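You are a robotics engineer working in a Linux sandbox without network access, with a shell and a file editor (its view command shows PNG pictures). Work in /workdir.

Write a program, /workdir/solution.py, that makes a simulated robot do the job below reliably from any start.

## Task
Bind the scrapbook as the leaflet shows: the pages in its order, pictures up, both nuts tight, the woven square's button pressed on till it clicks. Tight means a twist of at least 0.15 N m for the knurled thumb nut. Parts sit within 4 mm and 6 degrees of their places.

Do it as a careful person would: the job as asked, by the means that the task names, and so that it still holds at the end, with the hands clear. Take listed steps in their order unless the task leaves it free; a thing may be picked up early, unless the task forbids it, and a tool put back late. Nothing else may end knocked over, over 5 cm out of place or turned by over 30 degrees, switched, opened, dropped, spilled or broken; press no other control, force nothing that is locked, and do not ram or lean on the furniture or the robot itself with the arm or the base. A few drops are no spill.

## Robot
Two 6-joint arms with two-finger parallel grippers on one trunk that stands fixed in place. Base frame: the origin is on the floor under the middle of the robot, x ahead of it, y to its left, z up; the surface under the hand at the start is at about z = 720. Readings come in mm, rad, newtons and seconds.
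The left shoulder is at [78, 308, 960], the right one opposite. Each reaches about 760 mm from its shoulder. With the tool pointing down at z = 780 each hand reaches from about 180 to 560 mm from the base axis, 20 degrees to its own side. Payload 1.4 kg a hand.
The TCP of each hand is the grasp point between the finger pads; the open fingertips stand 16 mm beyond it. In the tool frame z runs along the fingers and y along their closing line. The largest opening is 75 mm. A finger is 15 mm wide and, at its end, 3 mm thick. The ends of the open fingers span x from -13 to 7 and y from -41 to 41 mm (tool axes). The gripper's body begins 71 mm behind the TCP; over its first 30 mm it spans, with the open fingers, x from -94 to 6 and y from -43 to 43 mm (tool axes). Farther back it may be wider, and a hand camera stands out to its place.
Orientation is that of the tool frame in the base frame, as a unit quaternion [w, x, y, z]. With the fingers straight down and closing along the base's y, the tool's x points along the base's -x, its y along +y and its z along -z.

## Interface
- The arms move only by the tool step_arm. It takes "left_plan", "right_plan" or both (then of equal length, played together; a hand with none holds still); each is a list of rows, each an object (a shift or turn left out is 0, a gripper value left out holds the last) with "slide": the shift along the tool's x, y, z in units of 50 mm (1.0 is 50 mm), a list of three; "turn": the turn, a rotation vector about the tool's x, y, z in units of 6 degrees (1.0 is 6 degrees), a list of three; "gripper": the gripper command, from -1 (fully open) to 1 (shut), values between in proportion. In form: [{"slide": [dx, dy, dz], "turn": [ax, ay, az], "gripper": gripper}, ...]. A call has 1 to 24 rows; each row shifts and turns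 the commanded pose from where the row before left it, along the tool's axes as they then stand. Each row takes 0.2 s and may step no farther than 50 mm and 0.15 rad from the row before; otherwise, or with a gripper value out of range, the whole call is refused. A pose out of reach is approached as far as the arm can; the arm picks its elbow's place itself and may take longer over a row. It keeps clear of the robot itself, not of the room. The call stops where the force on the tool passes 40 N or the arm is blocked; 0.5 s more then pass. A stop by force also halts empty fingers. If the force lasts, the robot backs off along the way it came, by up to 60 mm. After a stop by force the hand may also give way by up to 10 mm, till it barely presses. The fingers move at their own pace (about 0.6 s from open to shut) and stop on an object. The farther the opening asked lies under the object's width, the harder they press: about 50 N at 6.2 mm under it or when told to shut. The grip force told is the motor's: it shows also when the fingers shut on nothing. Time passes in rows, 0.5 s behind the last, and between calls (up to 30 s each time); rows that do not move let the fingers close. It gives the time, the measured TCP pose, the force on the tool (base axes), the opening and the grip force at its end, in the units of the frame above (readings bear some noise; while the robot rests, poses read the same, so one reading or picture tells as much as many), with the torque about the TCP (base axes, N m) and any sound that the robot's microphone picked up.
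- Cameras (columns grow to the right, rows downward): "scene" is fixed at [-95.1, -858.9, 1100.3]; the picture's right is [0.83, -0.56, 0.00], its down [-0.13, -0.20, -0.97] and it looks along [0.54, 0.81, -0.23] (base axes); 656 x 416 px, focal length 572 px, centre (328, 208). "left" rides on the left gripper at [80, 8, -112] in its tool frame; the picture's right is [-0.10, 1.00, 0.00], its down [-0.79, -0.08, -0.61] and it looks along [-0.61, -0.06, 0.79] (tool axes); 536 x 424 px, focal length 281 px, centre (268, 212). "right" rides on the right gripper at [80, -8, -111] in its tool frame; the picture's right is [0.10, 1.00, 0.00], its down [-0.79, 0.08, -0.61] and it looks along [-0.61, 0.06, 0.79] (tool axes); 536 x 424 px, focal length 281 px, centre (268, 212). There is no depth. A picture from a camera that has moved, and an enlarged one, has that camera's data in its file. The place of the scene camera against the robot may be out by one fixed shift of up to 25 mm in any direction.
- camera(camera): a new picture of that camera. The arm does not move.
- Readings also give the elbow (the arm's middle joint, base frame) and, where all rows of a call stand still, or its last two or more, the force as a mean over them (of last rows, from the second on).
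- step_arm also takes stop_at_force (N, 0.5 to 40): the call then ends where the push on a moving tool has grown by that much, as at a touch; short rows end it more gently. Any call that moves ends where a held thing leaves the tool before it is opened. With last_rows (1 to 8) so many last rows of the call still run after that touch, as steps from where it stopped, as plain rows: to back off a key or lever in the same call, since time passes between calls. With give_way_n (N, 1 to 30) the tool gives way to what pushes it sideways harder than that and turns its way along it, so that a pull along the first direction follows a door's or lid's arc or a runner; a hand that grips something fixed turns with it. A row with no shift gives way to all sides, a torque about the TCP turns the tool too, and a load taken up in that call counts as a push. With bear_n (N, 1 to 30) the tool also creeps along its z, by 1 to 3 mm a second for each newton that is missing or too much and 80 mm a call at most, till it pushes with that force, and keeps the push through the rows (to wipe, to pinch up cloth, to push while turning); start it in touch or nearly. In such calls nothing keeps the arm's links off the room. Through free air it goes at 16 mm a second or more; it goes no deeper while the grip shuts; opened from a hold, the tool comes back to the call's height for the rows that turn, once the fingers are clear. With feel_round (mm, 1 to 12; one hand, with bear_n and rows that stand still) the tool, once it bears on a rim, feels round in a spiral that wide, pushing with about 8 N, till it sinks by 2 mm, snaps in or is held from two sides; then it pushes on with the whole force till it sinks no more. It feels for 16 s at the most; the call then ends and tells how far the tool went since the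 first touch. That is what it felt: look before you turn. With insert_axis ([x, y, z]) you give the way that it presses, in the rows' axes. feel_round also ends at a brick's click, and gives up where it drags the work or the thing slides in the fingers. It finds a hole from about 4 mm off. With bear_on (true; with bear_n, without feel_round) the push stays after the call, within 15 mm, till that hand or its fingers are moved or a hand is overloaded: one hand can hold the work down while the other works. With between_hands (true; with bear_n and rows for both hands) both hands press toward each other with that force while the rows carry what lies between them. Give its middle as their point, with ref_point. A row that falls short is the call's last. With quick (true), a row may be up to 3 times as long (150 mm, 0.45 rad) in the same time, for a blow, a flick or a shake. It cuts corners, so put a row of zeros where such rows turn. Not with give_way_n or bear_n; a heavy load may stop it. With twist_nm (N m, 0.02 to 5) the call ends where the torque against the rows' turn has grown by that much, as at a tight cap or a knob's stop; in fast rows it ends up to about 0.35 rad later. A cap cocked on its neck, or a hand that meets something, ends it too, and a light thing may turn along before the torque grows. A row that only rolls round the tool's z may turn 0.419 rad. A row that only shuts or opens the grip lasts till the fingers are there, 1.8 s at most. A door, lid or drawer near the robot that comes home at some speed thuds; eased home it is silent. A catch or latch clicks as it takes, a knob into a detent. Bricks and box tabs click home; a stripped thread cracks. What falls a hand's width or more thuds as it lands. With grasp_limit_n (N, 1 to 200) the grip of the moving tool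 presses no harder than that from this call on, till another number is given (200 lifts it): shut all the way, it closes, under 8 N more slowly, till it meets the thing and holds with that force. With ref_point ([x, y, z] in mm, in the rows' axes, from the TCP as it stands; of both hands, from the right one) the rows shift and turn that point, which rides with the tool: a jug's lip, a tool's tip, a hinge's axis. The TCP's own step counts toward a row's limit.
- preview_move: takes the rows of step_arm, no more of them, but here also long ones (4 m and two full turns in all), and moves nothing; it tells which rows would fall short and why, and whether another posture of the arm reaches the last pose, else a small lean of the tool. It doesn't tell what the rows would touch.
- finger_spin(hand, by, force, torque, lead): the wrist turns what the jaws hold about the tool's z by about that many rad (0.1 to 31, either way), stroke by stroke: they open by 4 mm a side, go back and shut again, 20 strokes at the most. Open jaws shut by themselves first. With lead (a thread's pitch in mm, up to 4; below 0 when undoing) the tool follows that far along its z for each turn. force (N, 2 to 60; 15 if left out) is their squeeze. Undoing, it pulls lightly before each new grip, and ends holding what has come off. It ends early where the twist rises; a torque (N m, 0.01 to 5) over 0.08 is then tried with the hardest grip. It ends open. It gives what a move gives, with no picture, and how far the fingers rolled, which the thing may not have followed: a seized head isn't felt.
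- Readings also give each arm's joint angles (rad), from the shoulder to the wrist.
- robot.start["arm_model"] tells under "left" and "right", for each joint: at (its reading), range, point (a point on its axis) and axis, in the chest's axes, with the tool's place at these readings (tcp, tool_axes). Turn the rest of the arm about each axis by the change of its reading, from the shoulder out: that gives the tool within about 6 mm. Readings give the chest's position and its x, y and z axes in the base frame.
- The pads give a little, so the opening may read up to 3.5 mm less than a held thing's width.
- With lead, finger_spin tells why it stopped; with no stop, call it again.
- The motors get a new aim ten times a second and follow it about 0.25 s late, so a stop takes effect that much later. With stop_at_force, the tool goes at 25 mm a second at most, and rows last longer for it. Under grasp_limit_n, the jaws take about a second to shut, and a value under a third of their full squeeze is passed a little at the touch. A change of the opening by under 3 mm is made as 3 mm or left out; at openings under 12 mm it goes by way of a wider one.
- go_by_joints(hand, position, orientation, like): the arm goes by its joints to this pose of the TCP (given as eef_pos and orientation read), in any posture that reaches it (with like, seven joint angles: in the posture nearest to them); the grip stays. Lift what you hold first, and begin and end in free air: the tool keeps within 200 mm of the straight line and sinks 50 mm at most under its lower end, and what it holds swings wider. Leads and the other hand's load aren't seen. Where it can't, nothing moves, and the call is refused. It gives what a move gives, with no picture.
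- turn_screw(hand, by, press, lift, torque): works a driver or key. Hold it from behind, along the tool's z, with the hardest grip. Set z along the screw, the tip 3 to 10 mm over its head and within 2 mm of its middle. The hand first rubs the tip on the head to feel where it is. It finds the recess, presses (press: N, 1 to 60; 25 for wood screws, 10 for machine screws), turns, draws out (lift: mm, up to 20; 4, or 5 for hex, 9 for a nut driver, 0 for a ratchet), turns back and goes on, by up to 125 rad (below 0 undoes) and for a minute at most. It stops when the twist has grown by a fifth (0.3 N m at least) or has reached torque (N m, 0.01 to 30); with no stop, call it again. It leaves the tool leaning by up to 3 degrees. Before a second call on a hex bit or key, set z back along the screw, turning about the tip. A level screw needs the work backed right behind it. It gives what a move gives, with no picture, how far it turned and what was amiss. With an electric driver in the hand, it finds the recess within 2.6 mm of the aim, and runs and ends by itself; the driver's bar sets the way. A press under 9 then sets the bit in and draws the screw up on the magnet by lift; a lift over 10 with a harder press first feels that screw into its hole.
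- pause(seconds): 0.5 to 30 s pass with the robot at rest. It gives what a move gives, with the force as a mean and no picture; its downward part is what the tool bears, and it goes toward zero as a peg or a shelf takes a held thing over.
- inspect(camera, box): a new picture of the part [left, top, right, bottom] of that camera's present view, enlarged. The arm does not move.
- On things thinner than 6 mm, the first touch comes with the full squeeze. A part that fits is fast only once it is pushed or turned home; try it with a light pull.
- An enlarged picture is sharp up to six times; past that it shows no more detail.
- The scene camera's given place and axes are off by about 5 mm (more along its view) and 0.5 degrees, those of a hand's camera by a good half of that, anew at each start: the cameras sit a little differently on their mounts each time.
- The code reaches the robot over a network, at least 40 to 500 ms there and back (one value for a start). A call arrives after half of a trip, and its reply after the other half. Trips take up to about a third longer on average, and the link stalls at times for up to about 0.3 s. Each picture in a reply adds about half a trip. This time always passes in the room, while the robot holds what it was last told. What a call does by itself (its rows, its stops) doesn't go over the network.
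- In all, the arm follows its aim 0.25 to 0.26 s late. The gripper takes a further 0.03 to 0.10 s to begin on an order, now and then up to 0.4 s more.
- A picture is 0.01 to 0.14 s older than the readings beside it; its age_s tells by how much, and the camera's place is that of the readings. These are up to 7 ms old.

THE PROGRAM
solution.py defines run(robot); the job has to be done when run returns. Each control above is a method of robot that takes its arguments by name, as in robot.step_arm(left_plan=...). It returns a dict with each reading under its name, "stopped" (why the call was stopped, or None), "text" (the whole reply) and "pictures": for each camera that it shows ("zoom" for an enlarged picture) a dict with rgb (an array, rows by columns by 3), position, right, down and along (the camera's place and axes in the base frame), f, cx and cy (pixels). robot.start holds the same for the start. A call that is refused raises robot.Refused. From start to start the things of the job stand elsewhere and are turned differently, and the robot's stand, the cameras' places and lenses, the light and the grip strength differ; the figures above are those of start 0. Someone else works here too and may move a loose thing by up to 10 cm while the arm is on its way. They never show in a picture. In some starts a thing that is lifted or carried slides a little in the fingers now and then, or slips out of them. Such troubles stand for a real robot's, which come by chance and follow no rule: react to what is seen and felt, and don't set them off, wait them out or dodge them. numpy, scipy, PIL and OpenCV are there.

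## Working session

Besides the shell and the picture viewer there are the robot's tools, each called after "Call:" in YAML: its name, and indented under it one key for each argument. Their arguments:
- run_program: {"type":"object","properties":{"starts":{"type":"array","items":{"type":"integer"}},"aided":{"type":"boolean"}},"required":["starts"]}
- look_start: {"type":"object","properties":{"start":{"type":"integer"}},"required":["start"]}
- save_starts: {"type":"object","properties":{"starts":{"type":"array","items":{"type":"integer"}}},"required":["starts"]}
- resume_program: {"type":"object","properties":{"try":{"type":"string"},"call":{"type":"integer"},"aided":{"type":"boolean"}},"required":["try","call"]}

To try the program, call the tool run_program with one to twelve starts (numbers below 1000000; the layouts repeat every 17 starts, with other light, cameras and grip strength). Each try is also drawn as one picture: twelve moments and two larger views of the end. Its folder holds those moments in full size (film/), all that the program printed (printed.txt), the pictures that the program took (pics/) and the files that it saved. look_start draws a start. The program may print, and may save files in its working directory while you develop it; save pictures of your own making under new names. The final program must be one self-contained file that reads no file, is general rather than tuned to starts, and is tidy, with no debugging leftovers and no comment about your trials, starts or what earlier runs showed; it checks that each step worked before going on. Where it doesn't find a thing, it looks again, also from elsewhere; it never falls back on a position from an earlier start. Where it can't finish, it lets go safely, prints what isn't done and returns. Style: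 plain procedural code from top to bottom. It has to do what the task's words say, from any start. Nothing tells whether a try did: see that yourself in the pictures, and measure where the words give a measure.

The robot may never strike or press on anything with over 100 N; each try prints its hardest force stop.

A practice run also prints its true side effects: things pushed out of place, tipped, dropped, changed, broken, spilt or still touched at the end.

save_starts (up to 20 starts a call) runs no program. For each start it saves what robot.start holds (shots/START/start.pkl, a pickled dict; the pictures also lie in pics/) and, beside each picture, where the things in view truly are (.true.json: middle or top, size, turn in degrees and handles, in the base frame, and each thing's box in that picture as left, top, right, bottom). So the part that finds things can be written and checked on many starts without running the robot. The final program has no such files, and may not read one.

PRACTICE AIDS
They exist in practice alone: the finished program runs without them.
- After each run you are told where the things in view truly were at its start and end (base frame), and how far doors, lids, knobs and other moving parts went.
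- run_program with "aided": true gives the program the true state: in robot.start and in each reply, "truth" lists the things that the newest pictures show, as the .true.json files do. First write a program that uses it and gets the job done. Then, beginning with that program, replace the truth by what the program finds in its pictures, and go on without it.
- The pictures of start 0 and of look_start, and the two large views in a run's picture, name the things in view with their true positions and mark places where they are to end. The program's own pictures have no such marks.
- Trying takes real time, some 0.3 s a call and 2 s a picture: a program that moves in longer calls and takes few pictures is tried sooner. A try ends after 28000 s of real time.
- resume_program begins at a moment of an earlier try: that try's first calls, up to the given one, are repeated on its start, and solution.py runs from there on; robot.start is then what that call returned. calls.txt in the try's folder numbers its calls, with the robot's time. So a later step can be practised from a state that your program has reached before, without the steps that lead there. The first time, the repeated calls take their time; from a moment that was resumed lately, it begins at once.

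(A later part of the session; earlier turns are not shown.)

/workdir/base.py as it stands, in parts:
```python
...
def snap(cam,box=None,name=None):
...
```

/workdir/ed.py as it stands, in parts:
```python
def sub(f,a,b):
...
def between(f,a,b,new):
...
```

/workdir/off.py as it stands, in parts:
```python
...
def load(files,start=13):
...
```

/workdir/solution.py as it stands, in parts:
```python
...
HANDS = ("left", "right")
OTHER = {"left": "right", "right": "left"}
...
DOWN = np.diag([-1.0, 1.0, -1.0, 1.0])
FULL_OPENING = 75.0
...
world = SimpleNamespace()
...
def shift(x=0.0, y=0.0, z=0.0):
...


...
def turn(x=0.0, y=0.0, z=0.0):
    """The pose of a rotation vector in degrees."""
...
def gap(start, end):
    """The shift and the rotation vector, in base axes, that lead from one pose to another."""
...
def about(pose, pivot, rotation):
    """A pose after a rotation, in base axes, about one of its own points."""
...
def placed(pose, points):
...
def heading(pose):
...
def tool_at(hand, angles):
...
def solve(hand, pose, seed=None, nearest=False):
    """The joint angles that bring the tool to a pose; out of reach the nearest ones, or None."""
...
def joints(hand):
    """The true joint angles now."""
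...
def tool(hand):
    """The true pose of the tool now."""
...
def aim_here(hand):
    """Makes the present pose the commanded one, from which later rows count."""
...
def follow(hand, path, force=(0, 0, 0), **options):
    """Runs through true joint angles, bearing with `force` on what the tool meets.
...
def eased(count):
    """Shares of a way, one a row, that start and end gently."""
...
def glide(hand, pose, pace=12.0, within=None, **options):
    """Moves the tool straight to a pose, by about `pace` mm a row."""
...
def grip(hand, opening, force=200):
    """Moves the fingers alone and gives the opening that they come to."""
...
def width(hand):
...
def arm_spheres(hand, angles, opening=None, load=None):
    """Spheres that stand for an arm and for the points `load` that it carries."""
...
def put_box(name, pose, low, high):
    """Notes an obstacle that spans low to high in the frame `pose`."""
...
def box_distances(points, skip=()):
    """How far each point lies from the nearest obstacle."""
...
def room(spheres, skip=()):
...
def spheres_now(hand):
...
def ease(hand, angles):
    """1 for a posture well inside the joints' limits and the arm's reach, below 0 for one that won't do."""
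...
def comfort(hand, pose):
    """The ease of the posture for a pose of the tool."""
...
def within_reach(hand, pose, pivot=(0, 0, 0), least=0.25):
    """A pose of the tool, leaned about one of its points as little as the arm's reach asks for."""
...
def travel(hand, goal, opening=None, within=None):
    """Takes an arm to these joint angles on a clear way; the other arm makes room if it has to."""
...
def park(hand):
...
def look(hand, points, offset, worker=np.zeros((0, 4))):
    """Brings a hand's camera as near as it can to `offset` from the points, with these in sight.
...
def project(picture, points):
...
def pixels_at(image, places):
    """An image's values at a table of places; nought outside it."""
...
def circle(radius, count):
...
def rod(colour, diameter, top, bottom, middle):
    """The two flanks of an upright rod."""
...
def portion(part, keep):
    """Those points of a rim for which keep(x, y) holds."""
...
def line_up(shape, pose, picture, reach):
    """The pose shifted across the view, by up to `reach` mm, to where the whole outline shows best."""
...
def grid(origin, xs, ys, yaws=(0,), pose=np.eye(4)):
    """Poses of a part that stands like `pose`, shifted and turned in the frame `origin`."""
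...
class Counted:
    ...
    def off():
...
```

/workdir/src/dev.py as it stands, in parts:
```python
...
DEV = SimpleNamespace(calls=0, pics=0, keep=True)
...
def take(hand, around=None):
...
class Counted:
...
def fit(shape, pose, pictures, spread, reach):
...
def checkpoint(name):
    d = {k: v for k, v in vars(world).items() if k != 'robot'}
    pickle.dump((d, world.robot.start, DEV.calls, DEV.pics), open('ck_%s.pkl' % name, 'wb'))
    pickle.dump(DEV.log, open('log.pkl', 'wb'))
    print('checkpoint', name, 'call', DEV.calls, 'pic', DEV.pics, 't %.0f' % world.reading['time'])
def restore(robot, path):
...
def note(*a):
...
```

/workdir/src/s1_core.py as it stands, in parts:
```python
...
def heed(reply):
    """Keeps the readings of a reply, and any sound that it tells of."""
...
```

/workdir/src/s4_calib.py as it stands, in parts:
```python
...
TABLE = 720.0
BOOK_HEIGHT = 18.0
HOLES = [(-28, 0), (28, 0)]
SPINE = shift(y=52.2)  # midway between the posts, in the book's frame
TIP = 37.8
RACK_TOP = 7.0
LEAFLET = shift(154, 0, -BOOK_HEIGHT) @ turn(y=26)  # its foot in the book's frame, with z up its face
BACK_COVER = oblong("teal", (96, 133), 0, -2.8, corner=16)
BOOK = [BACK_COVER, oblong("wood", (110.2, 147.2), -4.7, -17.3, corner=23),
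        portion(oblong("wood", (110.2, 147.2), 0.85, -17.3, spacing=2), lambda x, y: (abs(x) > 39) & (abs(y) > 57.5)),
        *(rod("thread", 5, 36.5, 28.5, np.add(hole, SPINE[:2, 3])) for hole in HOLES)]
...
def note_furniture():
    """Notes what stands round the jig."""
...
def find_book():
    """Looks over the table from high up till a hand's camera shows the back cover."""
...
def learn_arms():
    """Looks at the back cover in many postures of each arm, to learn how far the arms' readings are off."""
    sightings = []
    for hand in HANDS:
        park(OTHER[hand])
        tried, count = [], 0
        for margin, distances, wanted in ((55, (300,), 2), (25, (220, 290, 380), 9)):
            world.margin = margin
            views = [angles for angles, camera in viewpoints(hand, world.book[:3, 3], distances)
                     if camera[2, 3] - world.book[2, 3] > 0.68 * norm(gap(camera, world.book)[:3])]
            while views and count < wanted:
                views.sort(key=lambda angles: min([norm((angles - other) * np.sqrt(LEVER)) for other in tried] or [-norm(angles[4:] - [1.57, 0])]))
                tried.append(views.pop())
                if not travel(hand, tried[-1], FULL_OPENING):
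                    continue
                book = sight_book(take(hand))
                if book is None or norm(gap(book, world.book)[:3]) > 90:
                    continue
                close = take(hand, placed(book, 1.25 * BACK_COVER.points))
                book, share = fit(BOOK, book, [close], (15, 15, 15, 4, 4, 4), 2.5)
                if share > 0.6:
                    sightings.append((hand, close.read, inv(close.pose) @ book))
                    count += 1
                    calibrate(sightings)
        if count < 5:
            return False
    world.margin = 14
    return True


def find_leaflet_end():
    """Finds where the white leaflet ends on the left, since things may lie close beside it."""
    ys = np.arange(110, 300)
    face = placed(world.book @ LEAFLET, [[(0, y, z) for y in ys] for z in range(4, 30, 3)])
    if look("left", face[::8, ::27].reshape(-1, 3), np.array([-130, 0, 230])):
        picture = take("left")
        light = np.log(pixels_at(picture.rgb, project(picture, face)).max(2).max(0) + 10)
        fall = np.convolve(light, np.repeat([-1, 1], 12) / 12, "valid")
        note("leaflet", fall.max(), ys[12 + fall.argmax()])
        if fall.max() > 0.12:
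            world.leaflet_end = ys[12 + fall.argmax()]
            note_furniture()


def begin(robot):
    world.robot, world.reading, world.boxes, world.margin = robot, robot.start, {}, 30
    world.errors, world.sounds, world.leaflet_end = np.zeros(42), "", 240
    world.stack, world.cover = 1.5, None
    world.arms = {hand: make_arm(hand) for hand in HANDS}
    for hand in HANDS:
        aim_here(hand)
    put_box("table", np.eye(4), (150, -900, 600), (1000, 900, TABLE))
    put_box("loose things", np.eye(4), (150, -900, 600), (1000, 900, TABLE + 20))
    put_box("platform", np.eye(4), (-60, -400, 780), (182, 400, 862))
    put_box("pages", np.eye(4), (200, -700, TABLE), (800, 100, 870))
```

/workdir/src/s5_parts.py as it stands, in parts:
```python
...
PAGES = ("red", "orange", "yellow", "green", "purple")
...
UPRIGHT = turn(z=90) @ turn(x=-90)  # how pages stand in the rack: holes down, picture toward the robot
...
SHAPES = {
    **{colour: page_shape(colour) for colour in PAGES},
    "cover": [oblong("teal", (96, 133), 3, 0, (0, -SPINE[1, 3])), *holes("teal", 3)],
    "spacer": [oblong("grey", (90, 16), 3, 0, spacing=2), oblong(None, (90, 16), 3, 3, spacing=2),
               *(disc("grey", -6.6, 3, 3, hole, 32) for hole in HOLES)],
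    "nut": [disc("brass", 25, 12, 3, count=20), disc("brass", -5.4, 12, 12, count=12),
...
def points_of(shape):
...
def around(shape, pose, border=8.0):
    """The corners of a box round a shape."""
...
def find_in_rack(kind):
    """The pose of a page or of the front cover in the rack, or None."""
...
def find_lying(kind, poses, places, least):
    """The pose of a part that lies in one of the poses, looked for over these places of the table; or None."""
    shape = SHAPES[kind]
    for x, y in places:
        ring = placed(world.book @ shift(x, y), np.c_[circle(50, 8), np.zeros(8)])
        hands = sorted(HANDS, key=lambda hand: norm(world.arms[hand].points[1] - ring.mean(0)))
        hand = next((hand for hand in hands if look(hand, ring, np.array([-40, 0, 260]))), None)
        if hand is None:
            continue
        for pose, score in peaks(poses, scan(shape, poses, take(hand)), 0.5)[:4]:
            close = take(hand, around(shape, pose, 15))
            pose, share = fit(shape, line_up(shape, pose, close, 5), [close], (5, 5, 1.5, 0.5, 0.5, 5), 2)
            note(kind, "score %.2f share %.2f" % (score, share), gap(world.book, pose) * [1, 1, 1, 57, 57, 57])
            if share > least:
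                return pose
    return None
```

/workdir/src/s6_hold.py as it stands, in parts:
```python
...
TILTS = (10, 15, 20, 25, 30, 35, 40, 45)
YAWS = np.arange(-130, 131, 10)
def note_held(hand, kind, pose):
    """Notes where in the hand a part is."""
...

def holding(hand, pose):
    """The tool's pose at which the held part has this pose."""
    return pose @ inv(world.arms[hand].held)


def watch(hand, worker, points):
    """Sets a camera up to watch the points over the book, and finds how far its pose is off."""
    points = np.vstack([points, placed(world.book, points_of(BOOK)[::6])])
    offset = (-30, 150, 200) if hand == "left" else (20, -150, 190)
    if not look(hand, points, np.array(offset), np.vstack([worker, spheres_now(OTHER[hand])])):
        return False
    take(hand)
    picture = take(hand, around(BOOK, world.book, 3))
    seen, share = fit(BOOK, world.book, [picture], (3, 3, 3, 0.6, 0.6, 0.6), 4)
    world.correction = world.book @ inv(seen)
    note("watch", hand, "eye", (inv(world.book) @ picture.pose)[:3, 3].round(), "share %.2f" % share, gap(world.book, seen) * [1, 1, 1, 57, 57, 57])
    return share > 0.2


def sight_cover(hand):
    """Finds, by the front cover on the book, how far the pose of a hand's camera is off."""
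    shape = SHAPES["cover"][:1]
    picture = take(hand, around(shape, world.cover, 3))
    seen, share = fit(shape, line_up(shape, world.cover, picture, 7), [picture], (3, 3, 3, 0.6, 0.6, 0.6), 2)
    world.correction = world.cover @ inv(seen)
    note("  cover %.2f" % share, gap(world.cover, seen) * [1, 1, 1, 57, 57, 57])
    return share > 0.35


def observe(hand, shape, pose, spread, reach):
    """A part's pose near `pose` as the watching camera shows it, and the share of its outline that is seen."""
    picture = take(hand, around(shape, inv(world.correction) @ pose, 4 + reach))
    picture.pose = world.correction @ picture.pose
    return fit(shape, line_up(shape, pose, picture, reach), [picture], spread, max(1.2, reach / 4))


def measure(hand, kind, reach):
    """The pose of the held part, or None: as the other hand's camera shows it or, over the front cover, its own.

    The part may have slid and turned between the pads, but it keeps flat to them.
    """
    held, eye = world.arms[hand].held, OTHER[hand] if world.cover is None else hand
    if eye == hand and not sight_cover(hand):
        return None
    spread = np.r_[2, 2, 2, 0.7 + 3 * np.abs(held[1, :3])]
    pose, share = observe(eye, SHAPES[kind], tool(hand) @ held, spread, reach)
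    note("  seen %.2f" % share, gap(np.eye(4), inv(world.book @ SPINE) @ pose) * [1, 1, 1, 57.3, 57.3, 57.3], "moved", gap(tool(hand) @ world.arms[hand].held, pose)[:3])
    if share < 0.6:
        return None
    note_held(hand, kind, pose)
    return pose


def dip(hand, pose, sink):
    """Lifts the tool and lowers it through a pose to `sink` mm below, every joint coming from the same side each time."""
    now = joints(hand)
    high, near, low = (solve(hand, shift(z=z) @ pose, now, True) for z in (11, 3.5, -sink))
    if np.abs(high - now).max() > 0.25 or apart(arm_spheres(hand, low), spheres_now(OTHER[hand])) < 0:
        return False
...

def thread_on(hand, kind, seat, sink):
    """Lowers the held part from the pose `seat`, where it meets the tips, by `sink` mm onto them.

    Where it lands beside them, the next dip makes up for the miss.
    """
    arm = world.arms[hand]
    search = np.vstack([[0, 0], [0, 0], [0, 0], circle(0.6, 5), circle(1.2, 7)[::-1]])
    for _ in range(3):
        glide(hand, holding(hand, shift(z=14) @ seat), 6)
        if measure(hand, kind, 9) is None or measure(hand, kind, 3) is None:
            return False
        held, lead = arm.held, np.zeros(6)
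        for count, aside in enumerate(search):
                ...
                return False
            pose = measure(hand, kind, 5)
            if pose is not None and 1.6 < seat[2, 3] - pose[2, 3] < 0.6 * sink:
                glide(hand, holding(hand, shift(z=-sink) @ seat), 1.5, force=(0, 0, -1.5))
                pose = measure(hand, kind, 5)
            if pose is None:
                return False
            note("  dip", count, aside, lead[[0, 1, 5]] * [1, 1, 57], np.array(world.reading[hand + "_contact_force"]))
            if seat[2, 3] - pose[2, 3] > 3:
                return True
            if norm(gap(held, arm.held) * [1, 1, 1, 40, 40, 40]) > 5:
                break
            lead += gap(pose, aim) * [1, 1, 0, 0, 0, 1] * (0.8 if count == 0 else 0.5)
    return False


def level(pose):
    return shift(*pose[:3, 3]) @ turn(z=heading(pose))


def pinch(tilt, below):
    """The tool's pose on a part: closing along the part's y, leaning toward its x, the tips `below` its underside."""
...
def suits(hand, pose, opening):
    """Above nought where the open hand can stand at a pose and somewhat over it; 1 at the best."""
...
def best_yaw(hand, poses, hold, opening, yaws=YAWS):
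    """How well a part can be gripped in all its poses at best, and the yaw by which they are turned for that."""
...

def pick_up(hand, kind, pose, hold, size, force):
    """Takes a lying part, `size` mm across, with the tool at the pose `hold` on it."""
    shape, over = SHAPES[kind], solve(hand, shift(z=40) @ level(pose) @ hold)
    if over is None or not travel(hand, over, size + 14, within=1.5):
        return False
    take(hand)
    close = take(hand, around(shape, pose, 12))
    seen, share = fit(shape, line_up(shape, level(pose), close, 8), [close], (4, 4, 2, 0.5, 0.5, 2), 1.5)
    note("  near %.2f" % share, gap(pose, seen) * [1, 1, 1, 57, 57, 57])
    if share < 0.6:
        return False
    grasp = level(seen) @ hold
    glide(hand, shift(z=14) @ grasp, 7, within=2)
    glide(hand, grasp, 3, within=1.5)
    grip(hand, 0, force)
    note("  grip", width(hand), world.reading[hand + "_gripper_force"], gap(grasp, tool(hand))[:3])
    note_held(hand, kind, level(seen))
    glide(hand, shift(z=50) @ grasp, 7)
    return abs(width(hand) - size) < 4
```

View /tmp/m.png

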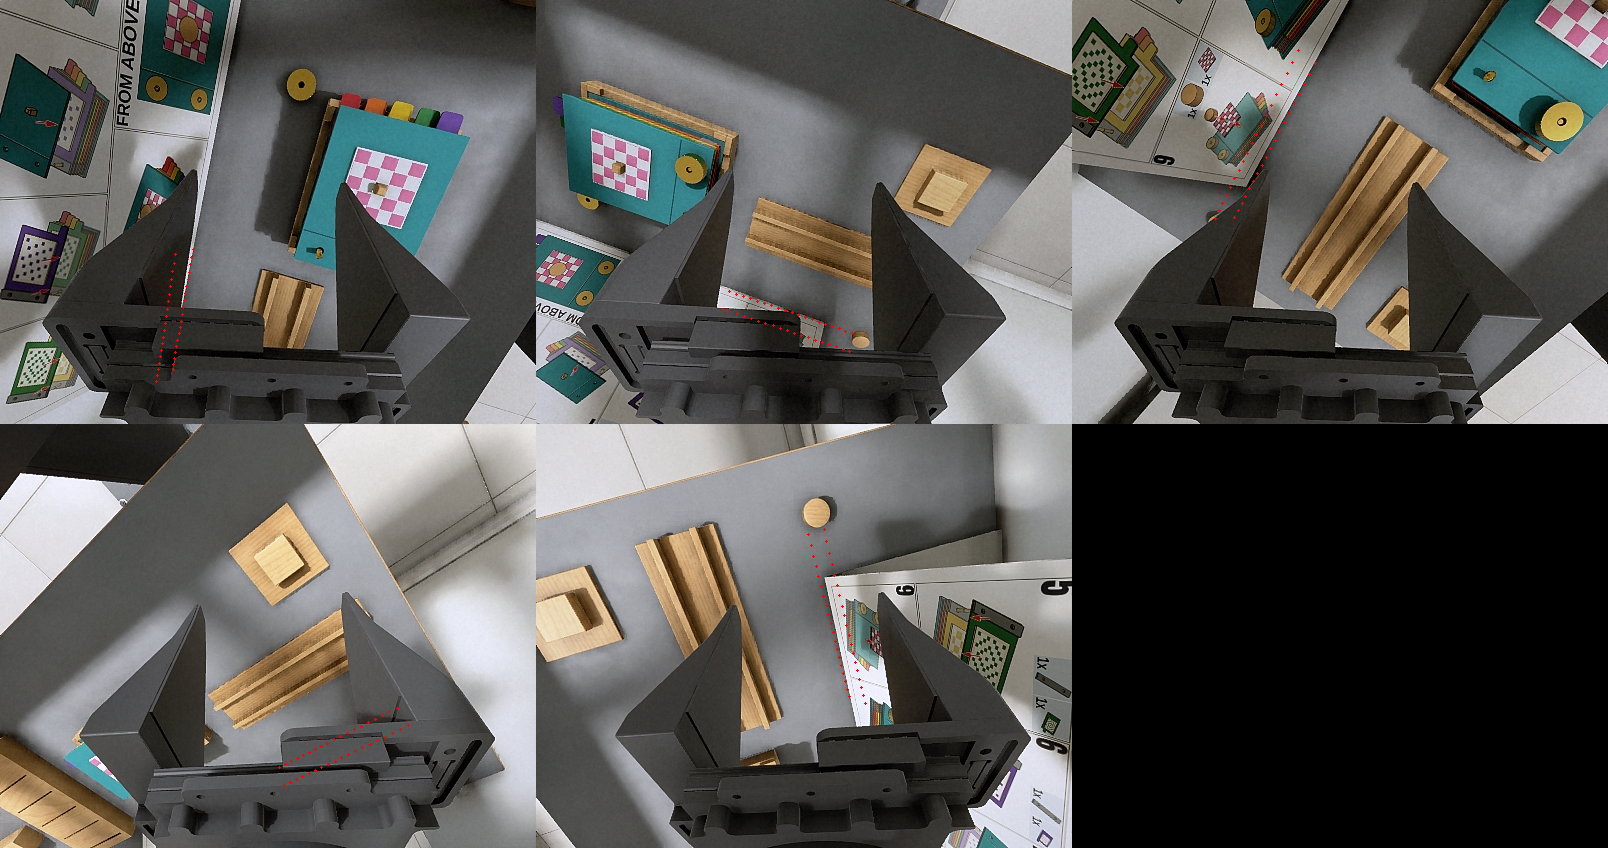

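```bash
cd /workdir && python3 - <<'E'
from ed import *
between('s4_calib.py','def find_leaflet_end','def begin','''def find_leaflet_end():
    """Finds where the white leaflet ends on the left, since things may lie close beside it."""
    ys = np.arange(120, 290)
    face = placed(world.book @ LEAFLET, [[(0, y, z) for y in ys] for z in range(4, 30, 3)])
    for offset in ((-130, 0, 230), (-90, 90, 230)):
        if look("left", face[::8, ::24].reshape(-1, 3), np.array(offset)):
            picture = take("left")
            places = project(picture, face)
            light = np.log(pixels_at(picture.rgb, places).min(2).max(0) + 10)
            light[pixels_at(picture.open, places).min(0) < 1] = np.nan
            fall = np.nan_to_num(np.convolve(light, np.repeat([-1, 1], 8) / 8, "valid"))
            note("leaflet", fall.max(), ys[8 + fall.argmax()], np.isnan(light).mean())
            if fall.max() > 0.3:
                world.leaflet_end = ys[8 + fall.argmax()]
                return note_furniture()


''')
sub('s4_calib.py','"", 240','"", 255')
sub('s4_calib.py','''    world.margin = 14
    return True
''','''    world.margin = 14
    return True
''')
sub('s5_parts.py','''            if share > least:
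                return pose
    return None

''','''            if share > least:
                return pose
    return None


def find_loose(kind):
    """The pose of a nut or of the button on the bare table, or None."""
    poses = grid(world.book @ shift(z=-BOOK_HEIGHT), np.arange(-270, 350, 2), np.arange(-270, 370, 2))
    poses = poses[box_distances(poses[:, :3, 3] + [0, 0, 5], ("table", "loose things")) > 7]
    places = ((-105, -30), (105, -50), (-105, 130), (110, 130), (-100, 290), (150, 290), (260, 300), (0, -125), (-180, -130))
    return find_lying(kind, poses, places, 0.72)


''')
# ---- holding
between('s6_hold.py','def holding(hand, pose)','def watch','''def holds(hand):
    """Whether a hand has a part. One that has lost its part is noted as empty."""
    arm = world.arms[hand]
    if arm.load is not None and width(hand) < 0.3 * arm.grasped:
        note("LOST", hand, width(hand), arm.grasped)
        arm.load = None
    return arm.load is not None


def close_on(hand, kind, pose, size, force=200):
    """Shuts the fingers on a part that is `size` mm across, and notes it as held if they come to that."""
    world.arms[hand].grasped = grip(hand, 0, force)
    note("  grip", kind, width(hand), world.reading[hand + "_gripper_force"])
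    if not size - 3.6 < width(hand) < size + 2.5:
        return False
    note_held(hand, kind, pose)
    return True


def let_go(hand, opening, rise=45):
    aim_here(hand)
    grip(hand, opening)
    world.arms[hand].load = None
    glide(hand, within_reach(hand, shift(z=rise) @ tool(hand)), 7)


def holding(hand, pose):
    """The tool's pose at which the held part has this pose."""
    return pose @ inv(world.arms[hand].held)


''')
between('s6_hold.py','def watch','def observe','''def watch(hand, worker, points):
    """Sets a camera up to watch the points over the book, and finds how far its pose is off."""
    points = np.vstack([points, placed(world.book, points_of(BOOK)[::6])])
    offset = (-30, 150, 200) if hand == "left" else (20, -150, 190)
    if not look(hand, points, np.array(offset), np.vstack([worker, spheres_now(OTHER[hand])])):
        return False
    take(hand)
    picture = take(hand, around(BOOK, world.book, 3))
    seen, share = fit(BOOK, world.book, [picture], (3, 3, 3, 0.6, 0.6, 0.6), 4)
    world.correction = world.book @ inv(seen)
    note("watch", hand, "eye", (inv(world.book) @ picture.pose)[:3, 3].round(), "share %.2f" % share, gap(world.book, seen) * [1, 1, 1, 57, 57, 57])
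    return share > 0.2


def closed_book(eye):
    """The closed book's outline in the front cover's frame: beyond the edges that face the eye, the back cover's."""
    front, back = SHAPES["cover"][0], SimpleNamespace(**vars(BACK_COVER))
    back.points = placed(inv(world.cover) @ world.book, back.points)
    facing = [((placed(inv(world.cover), eye) - part.points) * part.normals).sum(1) > 0 for part in (front, back)]
    return [portion(front, lambda x, y: ~facing[0]), portion(back, lambda x, y: facing[1])]


def sight_cover(hand):
    """Finds, by the covers of the closed book, how far the pose of a hand's camera is off."""
    picture = take(hand, around(SHAPES["cover"], world.cover, 3))
    shape = [part for part in closed_book(picture.pose[:3, 3]) if len(part.points)]
    seen, share = fit(shape, world.cover, [picture], (2, 2, 1, 0.4, 0.4, 0.6), 6)
    world.correction = world.cover @ inv(seen) if share > 0.3 else np.eye(4)
    note("  cover %.2f" % share, gap(world.cover, seen) * [1, 1, 1, 57, 57, 57])


''')
between('s6_hold.py','def measure','def dip','''def measure(hand, kind, reach):
    """The pose of the held part, or None: as the other hand's camera shows it or, over the front cover, its own.

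    The part may have slid and turned between the pads, but it keeps flat to them.
    """
    held, eye = world.arms[hand].held, OTHER[hand] if world.cover is None else hand
    if not holds(hand):
        return None
    if eye == hand:
        sight_cover(hand)
    spread = np.r_[2, 2, 2, 0.7 + 3 * np.abs(held[1, :3])]
    for slip, reach in [(0, reach), *product((0, 6, -6, 12, -12, 20, -20), [14])]:
        guess = tool(hand) @ shift(z=8) @ turn(y=slip) @ shift(z=-8) @ held
        pose, share = observe(eye, SHAPES[kind], guess, spread, reach)
        note("  seen %.2f" % share, gap(np.eye(4), inv(world.book @ SPINE) @ pose) * [1, 1, 1, 57.3, 57.3, 57.3], "moved", gap(tool(hand) @ held, pose)[:3])
        if share > 0.58:
            note_held(hand, kind, pose)
            return pose
    return None


''')
sub('s6_hold.py','''def thread_on(hand, kind, seat, sink):
    """Lowers the held part from the pose `seat`, where it meets the tips, by `sink` mm onto them.

    Where it lands beside them, the next dip makes up for the miss.
''','''def thread_on(hand, kind, seat, sink, near=0.0):
    """Lowers the held part from the pose `seat`, where it meets the tips, by `sink` mm onto them.

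    Where it lands more than `near` mm beside them and doesn't sink, the next dip makes up for the miss.
''')
sub('s6_hold.py','if seat[2, 3] - pose[2, 3] > 3:','if seat[2, 3] - pose[2, 3] > 3 or norm(gap(seat, pose)[:2]) < near:')
sub('s6_hold.py','''def level(pose):''','''def wobble(hand, pose, force):
    """Bears down at a pose of the tool and rubs by 2 mm to all sides."""
    angles = joints(hand)
    for x, y in [*circle(2, 5)[[0, 2, 4, 1, 3]], (0, 0)]:
        follow(hand, [solve(hand, shift(x, y) @ pose, angles, True)] * 3, force=(0, 0, -force))
        note("  rub", gap(pose, tool(hand))[:3], world.reading[hand + "_contact_force"])


def level(pose):''')
between('s6_hold.py','def pick_up',None,'''def pick_up(hand, kind, pose, hold, size, force):
    """Takes a lying part, `size` mm across, with the tool at the pose `hold` on it."""
    shape = SHAPES[kind]
    if not travel(hand, solve(hand, shift(z=40) @ level(pose) @ hold), size + 14, within=1.5):
        return False
    take(hand)
    close = take(hand, around(shape, pose, 12))
    seen, share = fit(shape, line_up(shape, level(pose), close, 8), [close], (4, 4, 2, 0.5, 0.5, 2), 1.5)
    note("  near %.2f" % share, gap(pose, seen) * [1, 1, 1, 57, 57, 57])
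    if share < 0.6:
        return False
    grasp = level(seen) @ hold
    glide(hand, shift(z=14) @ grasp, 7, within=2)
    glide(hand, grasp, 3, within=1.5)
    if not close_on(hand, kind, level(seen), size, force):
        let_go(hand, size + 14)
        return False
    glide(hand, shift(z=50) @ grasp, 7)
    return holds(hand)


def set_down(hand):
    """Lays what a hand holds on a free spot of the table."""
    arm, pose = world.arms[hand], tool(hand)
    spheres = arm_spheres(hand, joints(hand), load=arm.load)
    lowered = shift(z=TABLE + 1 - (spheres[:, 2] - spheres[:, 3]).min()) @ pose
    goals = [shift(*(placed(world.book, [x, y, 0]) - placed(pose, arm.load.mean(0)))[:2]) @ lowered
             for x, y in product((-110, -130, 100, -70, 0), (-60, 20, 100, 160, -125))]
    for goal in goals:
        angles = solve(hand, goal)
        if angles is None or ease(hand, angles) < 0:
            continue
        if room(arm_spheres(hand, angles, load=arm.load), ("table", "loose things")) > 3:
            if travel(hand, solve(hand, shift(z=45) @ goal)):
                glide(hand, goal, 5)
                break
    let_go(hand, min(width(hand) + 20, FULL_OPENING))


''')
E
cat > src/s7_pages.py <<'E'
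# ---------------------------------------------------------------- the pile on the posts

THREAD_END = 27.6  # the height of the posts' shoulders, on which a part may hang


def on_spine(height, tilt=0):
    """The pose of a part on the posts."""
    return world.book @ SPINE @ shift(z=height) @ turn(x=-tilt)


def lies_low(pose):
    """Whether a part on the posts has come down to the pile."""
    return gap(world.book, pose)[2] < min(world.stack + 3.5, THREAD_END - 1)


def rub_down():
    """Rubs between the posts with shut fingertips, to free a part that hangs on them."""
    spot, rise = on_spine(world.stack + 1), shift(z=TIP + 15 - world.stack)
    plans = [(*best_yaw(hand, [shift(z=5) @ spot], pinch(tilt, 0), 0), hand, tilt) for hand, tilt in product(HANDS, TILTS)]
    worth, yaw, hand, tilt = max(plans, key=lambda plan: plan[0] - plan[3] / 100)
    touch = spot @ turn(z=yaw) @ pinch(tilt, 0)
    if worth > 0 and travel(hand, solve(hand, rise @ touch), 0, within=1.5):
        glide(hand, touch, 2)
        wobble(hand, touch, 3)
        let_go(hand, 0, rise[2, 3])


def joins_pile(hand, kind):
    """Checks that the part just let go lies on the pile, rubs it down if it hangs, and counts it in."""
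    rest, eye, watching = on_spine(world.stack), OTHER[hand], True
    for count in range(5):
        if count > 1:
            rub_down()
        if count > 0:
            park(OTHER[eye])
            watching = watch(eye, np.zeros((0, 4)), placed(rest, points_of(SHAPES[kind])[::5]))
        pose, share = observe(eye, SHAPES[kind], rest, (1, 1, 3, 2, 2, 1), 5)
        note("laid %.2f" % share, gap(rest, pose) * [1, 1, 1, 57, 57, 57])
        if watching and share > 0.55 and norm(gap(rest, pose)[:2]) < 3.5 and lies_low(pose):
            if kind == "cover":
                world.cover = shift(*gap(rest, pose)[:2]) @ rest @ turn(z=heading(inv(rest) @ pose))
            world.stack += 1.7 if kind in PAGES else 3
            put_box("book", world.book, (-48, -80, 0), (48, 67, world.stack))
            return True
        eye = OTHER[eye] if count == 2 else eye
    return False


# ---------------------------------------------------------------- pages

ALONG_PAGE = turn(x=-90) @ turn(z=180)
PAGE_GRIPS = [shift(-5, -82, 2.5) @ turn(z=-lean) @ ALONG_PAGE for lean in (17, 8, 28)]
PAGE_TILT = 26.5


def laying_down():
    """Poses of the open right hand that let a page's fore edge slide off its lower finger, and take it away."""
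    return [world.book @ shift(-3, y, world.stack + z) @ turn(x=-tilt) @ ALONG_PAGE @ shift(0, FULL_OPENING / 2, -16)
            for y, z, tilt in ((-52, 9, 50), (-94, 6, 58), (-100, 70, 58))]


def pull_out(foot):
    """Lifts what the right hand holds out of its slot, leaning it about `foot` only where the reach asks for it."""
    start, pull = tool("right"), 0
    for _ in range(10):
        rise = gap(start, tool("right"))[2]
        note("lifted", width("right"), pull, world.reading["right_contact_force"], gap(start, tool("right")) * [1, 1, 1, 57, 57, 57])
        if rise > 24 or not holds("right"):
            break
        glide("right", within_reach("right", shift(z=rise + 10) @ start, foot, 0), 4, force=(0, 0, pull))
        pull = pull + 2.5 if gap(start, tool("right"))[2] < rise + 3 else pull / 2
    else:
        glide("right", start, 4)
        world.arms["right"].load = None
    return holds("right")


def take_page(colour):
    """Takes a page out of the rack with the right hand and holds it beside the rack."""
    page = find_in_rack(colour)
    if page is None:
        return False
    page = shift(*page[:3, 3]) @ turn(z=heading(world.book)) @ UPRIGHT
    hold = max(PAGE_GRIPS, key=lambda hold: comfort("right", shift(-25, 0, 30) @ page @ hold))
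    foot = placed(inv(hold), [0, 0, 0])
    grasp = within_reach("right", page @ hold, foot, 0.02)
    if not travel("right", solve("right", within_reach("right", shift(z=80) @ grasp)), 22, within=1.5):
        return False
    glide("right", within_reach("right", shift(z=30) @ grasp, least=0.1), 8)
    glide("right", grasp, 6, within=2)
    if not close_on("right", colour, tool("right") @ inv(hold), 5) or not pull_out(foot):
        let_go("right", 22, 60)
        return False
    swung = about(shift(z=4) @ tool("right"), [0, 0, -166], world.book @ turn(x=36) @ inv(world.book))
    glide("right", within_reach("right", swung), 12)
    return holds("right")


def place_page(hand, colour):
    """Hooks the held page's holes on the posts and lets it slide down."""
    seat = on_spine(TIP, PAGE_TILT)
    worker = np.vstack([arm_spheres(hand, solve(hand, pose, nearest=True), FULL_OPENING)
                        for pose in (holding(hand, seat), laying_down()[0])])
    if not (travel(hand, solve(hand, holding(hand, shift(0, -45, 70) @ seat)))
            and watch(OTHER[hand], worker, placed(seat, points_of(SHAPES[colour])[::5]))
            and thread_on(hand, colour, seat, 6.5)):
        return False
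    grip(hand, FULL_OPENING)
    world.arms[hand].load = None
    for pose in laying_down():
        glide(hand, pose, 6)
    return True


# ---------------------------------------------------------------- spacers and front cover

PEG = shift(0, -66, 3)  # the foot of the peg, in the cover's frame
PEG_HEIGHT = 9.0


def best_pinch(hand, poses, below, at=np.eye(4)):
    """Of the ways to pinch a part at its spot `at`, the most upright one that has all its poses well in reach."""
    return max((at @ pinch(tilt, below) for tilt in (10, 15, 20, 25, 30, 35)),
               key=lambda hold: min(comfort(hand, shift(z=40) @ pose @ hold) for pose in poses))


def bring_over(hand, kind, seat):
    """Carries the held part to above its seat, and sets the camera that is to watch it."""
    worker = arm_spheres(hand, solve(hand, holding(hand, seat), nearest=True), width(hand) + 10)
    if world.cover is not None:
        park(OTHER[hand])
    if not travel(hand, solve(hand, holding(hand, shift(z=45) @ seat))):
        return False
    if world.cover is None:
        return watch(OTHER[hand], worker, placed(seat, points_of(SHAPES[kind])[::5]))
    take(hand)
    glide(hand, holding(hand, shift(z=20) @ seat), 6)
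    sight_cover(hand)
    return holds(hand)


def place_flat(hand, kind):
    """Threads the held part on the posts, lowers it to the pile and lets it go."""
    seat, rest = on_spine(TIP), on_spine(world.stack)
    if not bring_over(hand, kind, seat) or not thread_on(hand, kind, seat, 7):
        return False
    if kind == "spacer":
        glide(hand, holding(hand, shift(z=4.5) @ rest), 3)
    else:
        glide(hand, holding(hand, shift(z=-1) @ rest), 2, force=(0, 0, -2))
        for _ in range(3):
            pose = measure(hand, kind, 3)
            if pose is None or lies_low(pose):
                break
            wobble(hand, holding(hand, rest), 2.5)
    let_go(hand, width(hand) + 10, TIP + 25 - world.stack)
    return True


def take_spacer(kind):
    poses = grid(world.book @ shift(z=-4), np.arange(15, 66, 2.5), np.arange(100, 335, 1.5), np.arange(-8, 9, 4))
    spacer = find_lying(kind, poses, ((40, 200), (40, 280), (40, 140)), 0.7)
    if spacer is None:
        return False
    return pick_up("left", kind, spacer, best_pinch("left", (spacer, on_spine(TIP)), 3.5), 16, 20)


def lay_out_cover():
    """Takes the front cover out of the rack by its peg and lays it on the emptied rack."""
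    shape, hold = SHAPES["cover"][:1], PEG @ turn(z=-90) @ shift(-2, 0, 1.5) @ turn(y=30) @ DOWN @ shift(3, 0, -16)
    cover = find_in_rack("cover")
    if cover is None:
        return False
    cover = shift(*cover[:3, 3]) @ turn(z=heading(world.book)) @ UPRIGHT
    if not travel("right", solve("right", cover @ hold @ shift(z=-45)), 30, within=1.5):
        return False
    close = take("right")
    cover, share = fit(shape, line_up(shape, cover, close, 6), [close], (4, 2, 4, 1, 1, 1), 2)
    note("  near %.2f" % share, gap(world.book @ UPRIGHT, cover) * [1, 1, 1, 57, 57, 57])
    if share < 0.35:
        return False
    cover = shift(*cover[:3, 3]) @ turn(z=heading(world.book)) @ UPRIGHT
    glide("right", cover @ hold @ shift(z=-14), 7, within=2)
    glide("right", cover @ hold, 3, within=1.5)
    if not close_on("right", "cover", cover, 8) or not pull_out((0, 0, 0)):
        let_go("right", 30, 0)
        glide("right", tool("right") @ shift(z=-45), 7)
        return False
    world.boxes.pop("cover")
    glide("right", shift(-20, 0, 45) @ tool("right"), 10)
    rest = world.book @ shift(0, -225, RACK_TOP) @ SPINE
    if travel("right", solve("right", holding("right", shift(z=50) @ rest))):
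        glide("right", holding("right", shift(z=1) @ rest), 5)
        let_go("right", 30)
    else:
        set_down("right")
    return True


def take_cover(kind):
    """Takes the front cover by its peg. The wrist can't turn it from the rack to the posts without laying it down."""
    if world.boxes.pop("pages", None):
        put_box("cover", world.book, (100, -280, 0), (120, -170, 122))
    if "cover" in world.boxes and not lay_out_cover():
        return False
    poses = grid(world.book @ shift(0, -225, RACK_TOP), np.arange(-40, 41, 2), np.arange(-30, 31, 2), np.arange(-15, 16, 3), SPINE)
    cover = find_lying(kind, poses, ((0, -225), (-40, -200)), 0.6)
    if cover is None:
        return False
    return pick_up("right", kind, cover, best_pinch("right", (cover, on_spine(TIP)), -1.5, PEG), 8, 200)


E
cat > src/s8_nuts.py <<'E'
# ---------------------------------------------------------------- nuts

TIGHT = 0.27  # N m beyond what it takes to turn the free nut; the task asks for 0.15
ROUND_GRIPS = {tilt: shift(-1) @ pinch(tilt, -3.2) for tilt in TILTS}


def on_post(height):
    """The pose of a nut on the post whose turn it is."""
    return on_spine(height) @ shift(*HOLES[world.nuts])


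def take_round(kind):
    """Takes a nut or the button off the table, with the hand and the grip that suit its place too."""
    part = find_loose(kind)
    if part is None:
        return False
    place, size, force = (on_post(TIP - 6), 25, 30) if kind == "nut" else (on_peg(3), 24, 200)
    plans = []
    for hand, (tilt, hold) in product(HANDS, ROUND_GRIPS.items()):
        worth, yaw = best_yaw(hand, [part], hold, size + 14)
        if worth > 0:
            plans.append((min(worth + 0.2, best_yaw(hand, [place], hold, size + 10)[0]) - tilt / 100, hand, yaw, tilt))
    if not plans:
        return False
    _, hand, yaw, tilt = max(plans)
    note(kind, "plan", max(plans))
    return pick_up(hand, kind, part @ turn(z=yaw), ROUND_GRIPS[tilt], size, force)


def turned_to_suit(hand, seat):
    """The seat of the round part in a hand, turned as suits that hand best."""
    return seat @ turn(z=best_yaw(hand, [shift(z=-6) @ seat], inv(world.arms[hand].held), width(hand) + 10)[1])


def place_nut(hand, kind):
    """Sets the held nut on its post, where it catches."""
    seat = turned_to_suit(hand, on_post(TIP + 1))
    if not bring_over(hand, kind, seat):
        return False
    post, share = observe(hand, [rod(None, 4.8, -2, -9, (0, 0))], seat, (0.7, 0.7, 0.01, 0.01, 0.01, 0.01), 2)
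    note("post %.2f" % share, gap(seat, post)[:3], heading(seat))
    if not thread_on(hand, kind, shift(*gap(seat, post)[:2]) @ seat if share > 0.3 else seat, 8):
        return False
    let_go(hand, 36, 30)
    put_box(HOLES[world.nuts], on_post(world.stack), (-10, -10, 0), (10, 10, 12))
    return True


def sweep(hand, hold):
    """The yaws between which a hand can turn the nut, the higher one first."""
    good = [suits(hand, on_post(world.stack) @ turn(z=yaw) @ hold, 36) > 0.3 for yaw in YAWS]
    runs = [(first, last) for first in range(len(YAWS)) for last in range(first, min(first + 13, len(YAWS)))
            if all(good[first:last + 1])]
    first, last = max(runs, key=lambda run: (run[1] - run[0], -abs(YAWS[run[0]] + YAWS[run[1]])), default=(0, 0))
    return YAWS[last], YAWS[first]


def sight_nut(hand, nut):
    """A nut's pose near `nut` as a hand's camera has it, or None."""
    world.correction = np.eye(4)
    for reach in (4, 8):
        pose, share = observe(hand, SHAPES["nut"], nut, (1.5, 1.5, 1.5, 1, 1, 0.01), reach)
        note("  nut %.2f" % share, gap(world.book @ SPINE, pose) * [1, 1, 1, 57, 57, 57])
        if share > 0.5:
            return shift(*pose[:3, 3]) @ turn(z=heading(world.book))
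    return None


def swing(hand, nut, hold, yaws, **options):
    """Turns the hand round a nut's axis, through these yaws."""
    path = [joints(hand)]
    for yaw in yaws:
        path.append(solve(hand, nut @ turn(z=yaw) @ hold, path[-1], True))
    return follow(hand, path[1:], **options)


def twist(hand, nut):
    """The torque (N m) against a clockwise turn round the nut's axis, with the joints' friction in it."""
    lever = (tool(hand)[:3, 3] - nut[:3, 3]) / 1000
    return (np.cross(lever, world.reading[hand + "_contact_force"]) + world.reading[hand + "_torque"])[2]


def tighten(hand, nut, hold, high, low, friction):
    """Turns a seated nut on in small steps till it is tight or the stroke ends, and gives the twist reached."""
    twists, yaw = [0, 0, 0], high
    while yaw > low + 4 and np.mean(twists[-3:]) < TIGHT:
        yaw -= 4 if twists[-1] < TIGHT / 2 else 2
        if not swing(hand, nut, hold, [yaw] * 2, force=(0, 0, -3)):
            break
        twists.append(twist(hand, nut) - friction)
    note("  tighten", yaw - high, "friction %.3f" % friction, np.array(twists[3:]))
    return np.mean(twists[-3:])


def screw_down(hand, kind):
    """Runs the nut down stroke by stroke till the twist rises, then tightens it."""
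    plans = [(*sweep(other, hold), other, tilt) for other, (tilt, hold) in product(HANDS, ROUND_GRIPS.items())]
    high, low, hand, tilt = max(plans, key=lambda plan: plan[0] - plan[1] - plan[3] + 4 * (plan[2] == hand))
    note("turning", hand, tilt, high, low)
    hold, nut = ROUND_GRIPS[tilt], on_post(TIP - 5)
    park(OTHER[hand])
    if high - low < 20 or not travel(hand, solve(hand, shift(z=25) @ nut @ turn(z=high) @ hold), 36):
        return False
    take(hand)
    seated, reached, idle = False, 0, [0.07]
    for _ in range(11 * 360 // (high - low)):
        nut = sight_nut(hand, nut)
        if nut is None:
            break
        glide(hand, nut @ turn(z=high) @ hold, 3, within=1.5)
        if grip(hand, 0, 200 if seated else 25) < 20:
            break
        if seated:
            reached = tighten(hand, nut, hold, high, low, np.median(idle))
            seated = reached > TIGHT / 2
        elif swing(hand, nut, hold, high + (low - high) * eased((high - low) // 6), force=(0, 0, -2.5), twist_nm=0.1):
            idle.append(twist(hand, nut))
            seated = idle[-1] > np.median(idle) + 0.12
            note("stroke twist %.3f" % idle[-1], world.reading[hand + "_contact_force"], gap(nut, tool(hand) @ inv(hold))[:3])
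        else:
            seated = True
        if reached >= TIGHT:
            break
        aim_here(hand)
        grip(hand, 36)
        yaw = heading(inv(nut) @ tool(hand) @ inv(hold))
        swing(hand, nut, hold, yaw + (high - yaw) * eased(int(abs(high - yaw) / 6.5) + 1))
    let_go(hand, 36, 30)
    if reached < TIGHT:
        return False
    world.nuts += 1
    print(f"Nut {world.nuts} is tight: {reached:.2f} N m.")
    sight_cover(hand)
    pose, share = observe(hand, SHAPES[kind], shift(*HOLES[world.nuts - 1]) @ on_spine(world.stack), (1, 1, 1.5, 1, 1, 0.01), 4)
    note("nut end %.2f" % share, gap(world.book @ SPINE, pose) * [1, 1, 1, 57, 57, 57])
    return True


E
cat > src/s9_top.py <<'E'
# ---------------------------------------------------------------- woven square and button

def on_peg(height):
    """The pose of a part on the front cover's peg."""
    return world.cover @ PEG @ shift(z=height)


def take_square(kind):
    """Takes the woven square lightly by its edges, off its stand or, where it lies askew, off the cover."""
    poses = np.vstack([grid(world.book @ shift(z=-2), np.arange(-95, -55, 2), np.arange(260, 300, 2), np.arange(-12, 13, 4)),
                       grid(on_peg(0), np.arange(-20, 21, 2), np.arange(-20, 21, 2), np.arange(-44, 45, 4))])
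    square = find_lying(kind, poses, ((-75, 280), (0, -15), (-75, 240)), 0.6)
    if square is None:
        return False
    below = 2.5 if square[2, 3] < world.cover[2, 3] - 10 else -0.5
    plans = [(*best_yaw(hand, [level(square), on_peg(6)], pinch(tilt, below), 70, (-90, 0, 90)), hand, tilt)
             for hand, tilt in product(HANDS, TILTS)]
    worth, yaw, hand, tilt = max(plans, key=lambda plan: plan[0] - plan[3] / 500)
    note("square plan", worth, yaw, hand, tilt)
    return pick_up(hand, kind, square, turn(z=yaw) @ pinch(tilt, below), 54, 6)


def lies_on_peg(hand, kind, height):
    """Whether a hand's camera shows a part in its place on the peg, `height` mm over the cover."""
    for _ in range(2):
        sight_cover(hand)
        pose, share = observe(hand, SHAPES[kind], on_peg(height), (1, 1, 3, 2, 2, 3), 4)
        away = gap(on_peg(height), pose)
        note("on peg", kind, "%.2f" % share, away * [1, 1, 1, 57, 57, 57])
        if share > 0.5:
            return norm(away[:2]) < 3.5 and away[2] < 2.5 and (kind == "button" or abs(np.degrees(away[5])) < 4)
        look(hand, around(SHAPES["square"], on_peg(0)), np.array([-60, 0, 190]))
    return False


def place_square(hand, kind):
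    seat = on_peg(PEG_HEIGHT)
    if not bring_over(hand, kind, seat) or not thread_on(hand, kind, seat, 5.5):
        return False
    let_go(hand, 66, 30)
    return lies_on_peg(hand, kind, 0)


def press_home(hand):
    """Presses the held button straight down, harder and harder, till it is heard to snap."""
    start = tool(hand)
    for force in (4, 7, 10, 13):
        here = shift(z=gap(start, tool(hand))[2]) @ start
        follow(hand, [solve(hand, here, joints(hand), True)] * 4, force=(0, 0, -force))
        note("push", force, gap(start, tool(hand)) * [1, 1, 1, 57, 57, 57], world.reading[hand + "_contact_force"])
        if "snap" in world.sounds:
            return True
    down = list(-tool_at(hand, world.arms[hand].aim)[2, :3])
    for force in (12, 16, 20, 25, 30):
        heed(world.robot.step_arm(**{hand + "_plan": [{}] * 14}, bear_n=force, insert_axis=down))
        note("bear", force, gap(start, tool(hand)) * [1, 1, 1, 57, 57, 57], world.reading[hand + "_contact_force"], world.reading.get("heard"), world.reading["stopped"])
        if "snap" in world.sounds or world.reading["stopped"]:
            break
    aim_here(hand)
    return "snap" in world.sounds


def place_button(hand, kind):
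    seat = turned_to_suit(hand, on_peg(PEG_HEIGHT))
    world.sounds = ""
    if not (bring_over(hand, kind, seat) and thread_on(hand, kind, seat, 5, near=1) and press_home(hand)):
        return False
    let_go(hand, 36, 30)
    return True


def button_sits(hand, kind):
    return lies_on_peg(hand, kind, 3) and lies_on_peg(hand, "square", 0)


# ---------------------------------------------------------------- the job

def bind(kind, fetch, place, finish):
    """Fetches a part and brings it to its place, trying again where a step fails; then finishes and checks it."""
    for _ in range(5):
        note("----", kind)
        if not any(holds(hand) for hand in HANDS) and not fetch(kind):
            continue
        hand = next(hand for hand in HANDS if holds(hand))
        if place(hand, kind):
            return finish is None or finish(hand, kind)
    return False


def run(robot):
    steps = []
    for colour in PAGES:
        steps += [(colour, take_page, place_page, joins_pile), ("spacer", take_spacer, place_flat, joins_pile)]
    steps += [("cover", take_cover, place_flat, joins_pile), *[("nut", take_round, place_nut, screw_down)] * 2,
              ("square", take_square, place_square, None), ("button", take_round, place_button, button_sits)]
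    begin(robot)
    try:
        if find_book() and learn_arms():
            find_leaflet_end()
            while steps and bind(*steps[0]):
                steps.pop(0)
    except robot.Refused as refusal:
        print("The robot refused a move:", refusal)
    for hand in HANDS:
        if holds(hand):
            set_down(hand)
    for hand in HANDS:
        park(hand)
    names = [kind + " page" * (kind in PAGES) for kind, *_ in steps]
    print("Not done: " + ", ".join(names) + "." if steps else "The scrapbook is bound.")
E
python3 - <<'E'
from ed import *
sub('s4_calib.py','world.stack, world.cover = 1.5, None','world.stack, world.cover, world.nuts = 1.5, None, 0')
E
cat > src/t_full.py <<'E'
_bind, _run, _find_leaflet_end = bind, run, find_leaflet_end
def bind(kind, *a):
    ok = _bind(kind, *a); DEV.step = getattr(DEV, 'step', 0) + 1
    checkpoint('%02d%s' % (DEV.step, kind))
    return ok
def find_leaflet_end():
    DEV.keep = True; _find_leaflet_end(); checkpoint('00cal')
def run(robot):
    DEV.keep = False
    _run(Counted(robot))
    print('t %.0f' % world.reading['time'], 'calls', DEV.calls)
E
python3 - <<'E'
import re
s=open('/workdir/src/dev.py').read()
s=s.replace("    print('checkpoint', name, 'call', DEV.calls, 'pic', DEV.pics, 't %.0f' % world.reading['time'])","    note('checkpoint', name, 'call', DEV.calls)")
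open('/workdir/src/dev.py','w').write(s)
E
./mk.sh t_full.py; python3 -m pyflakes solution.py 2>&1 | head
```

```text
python3.13: No module named pyflakes
```

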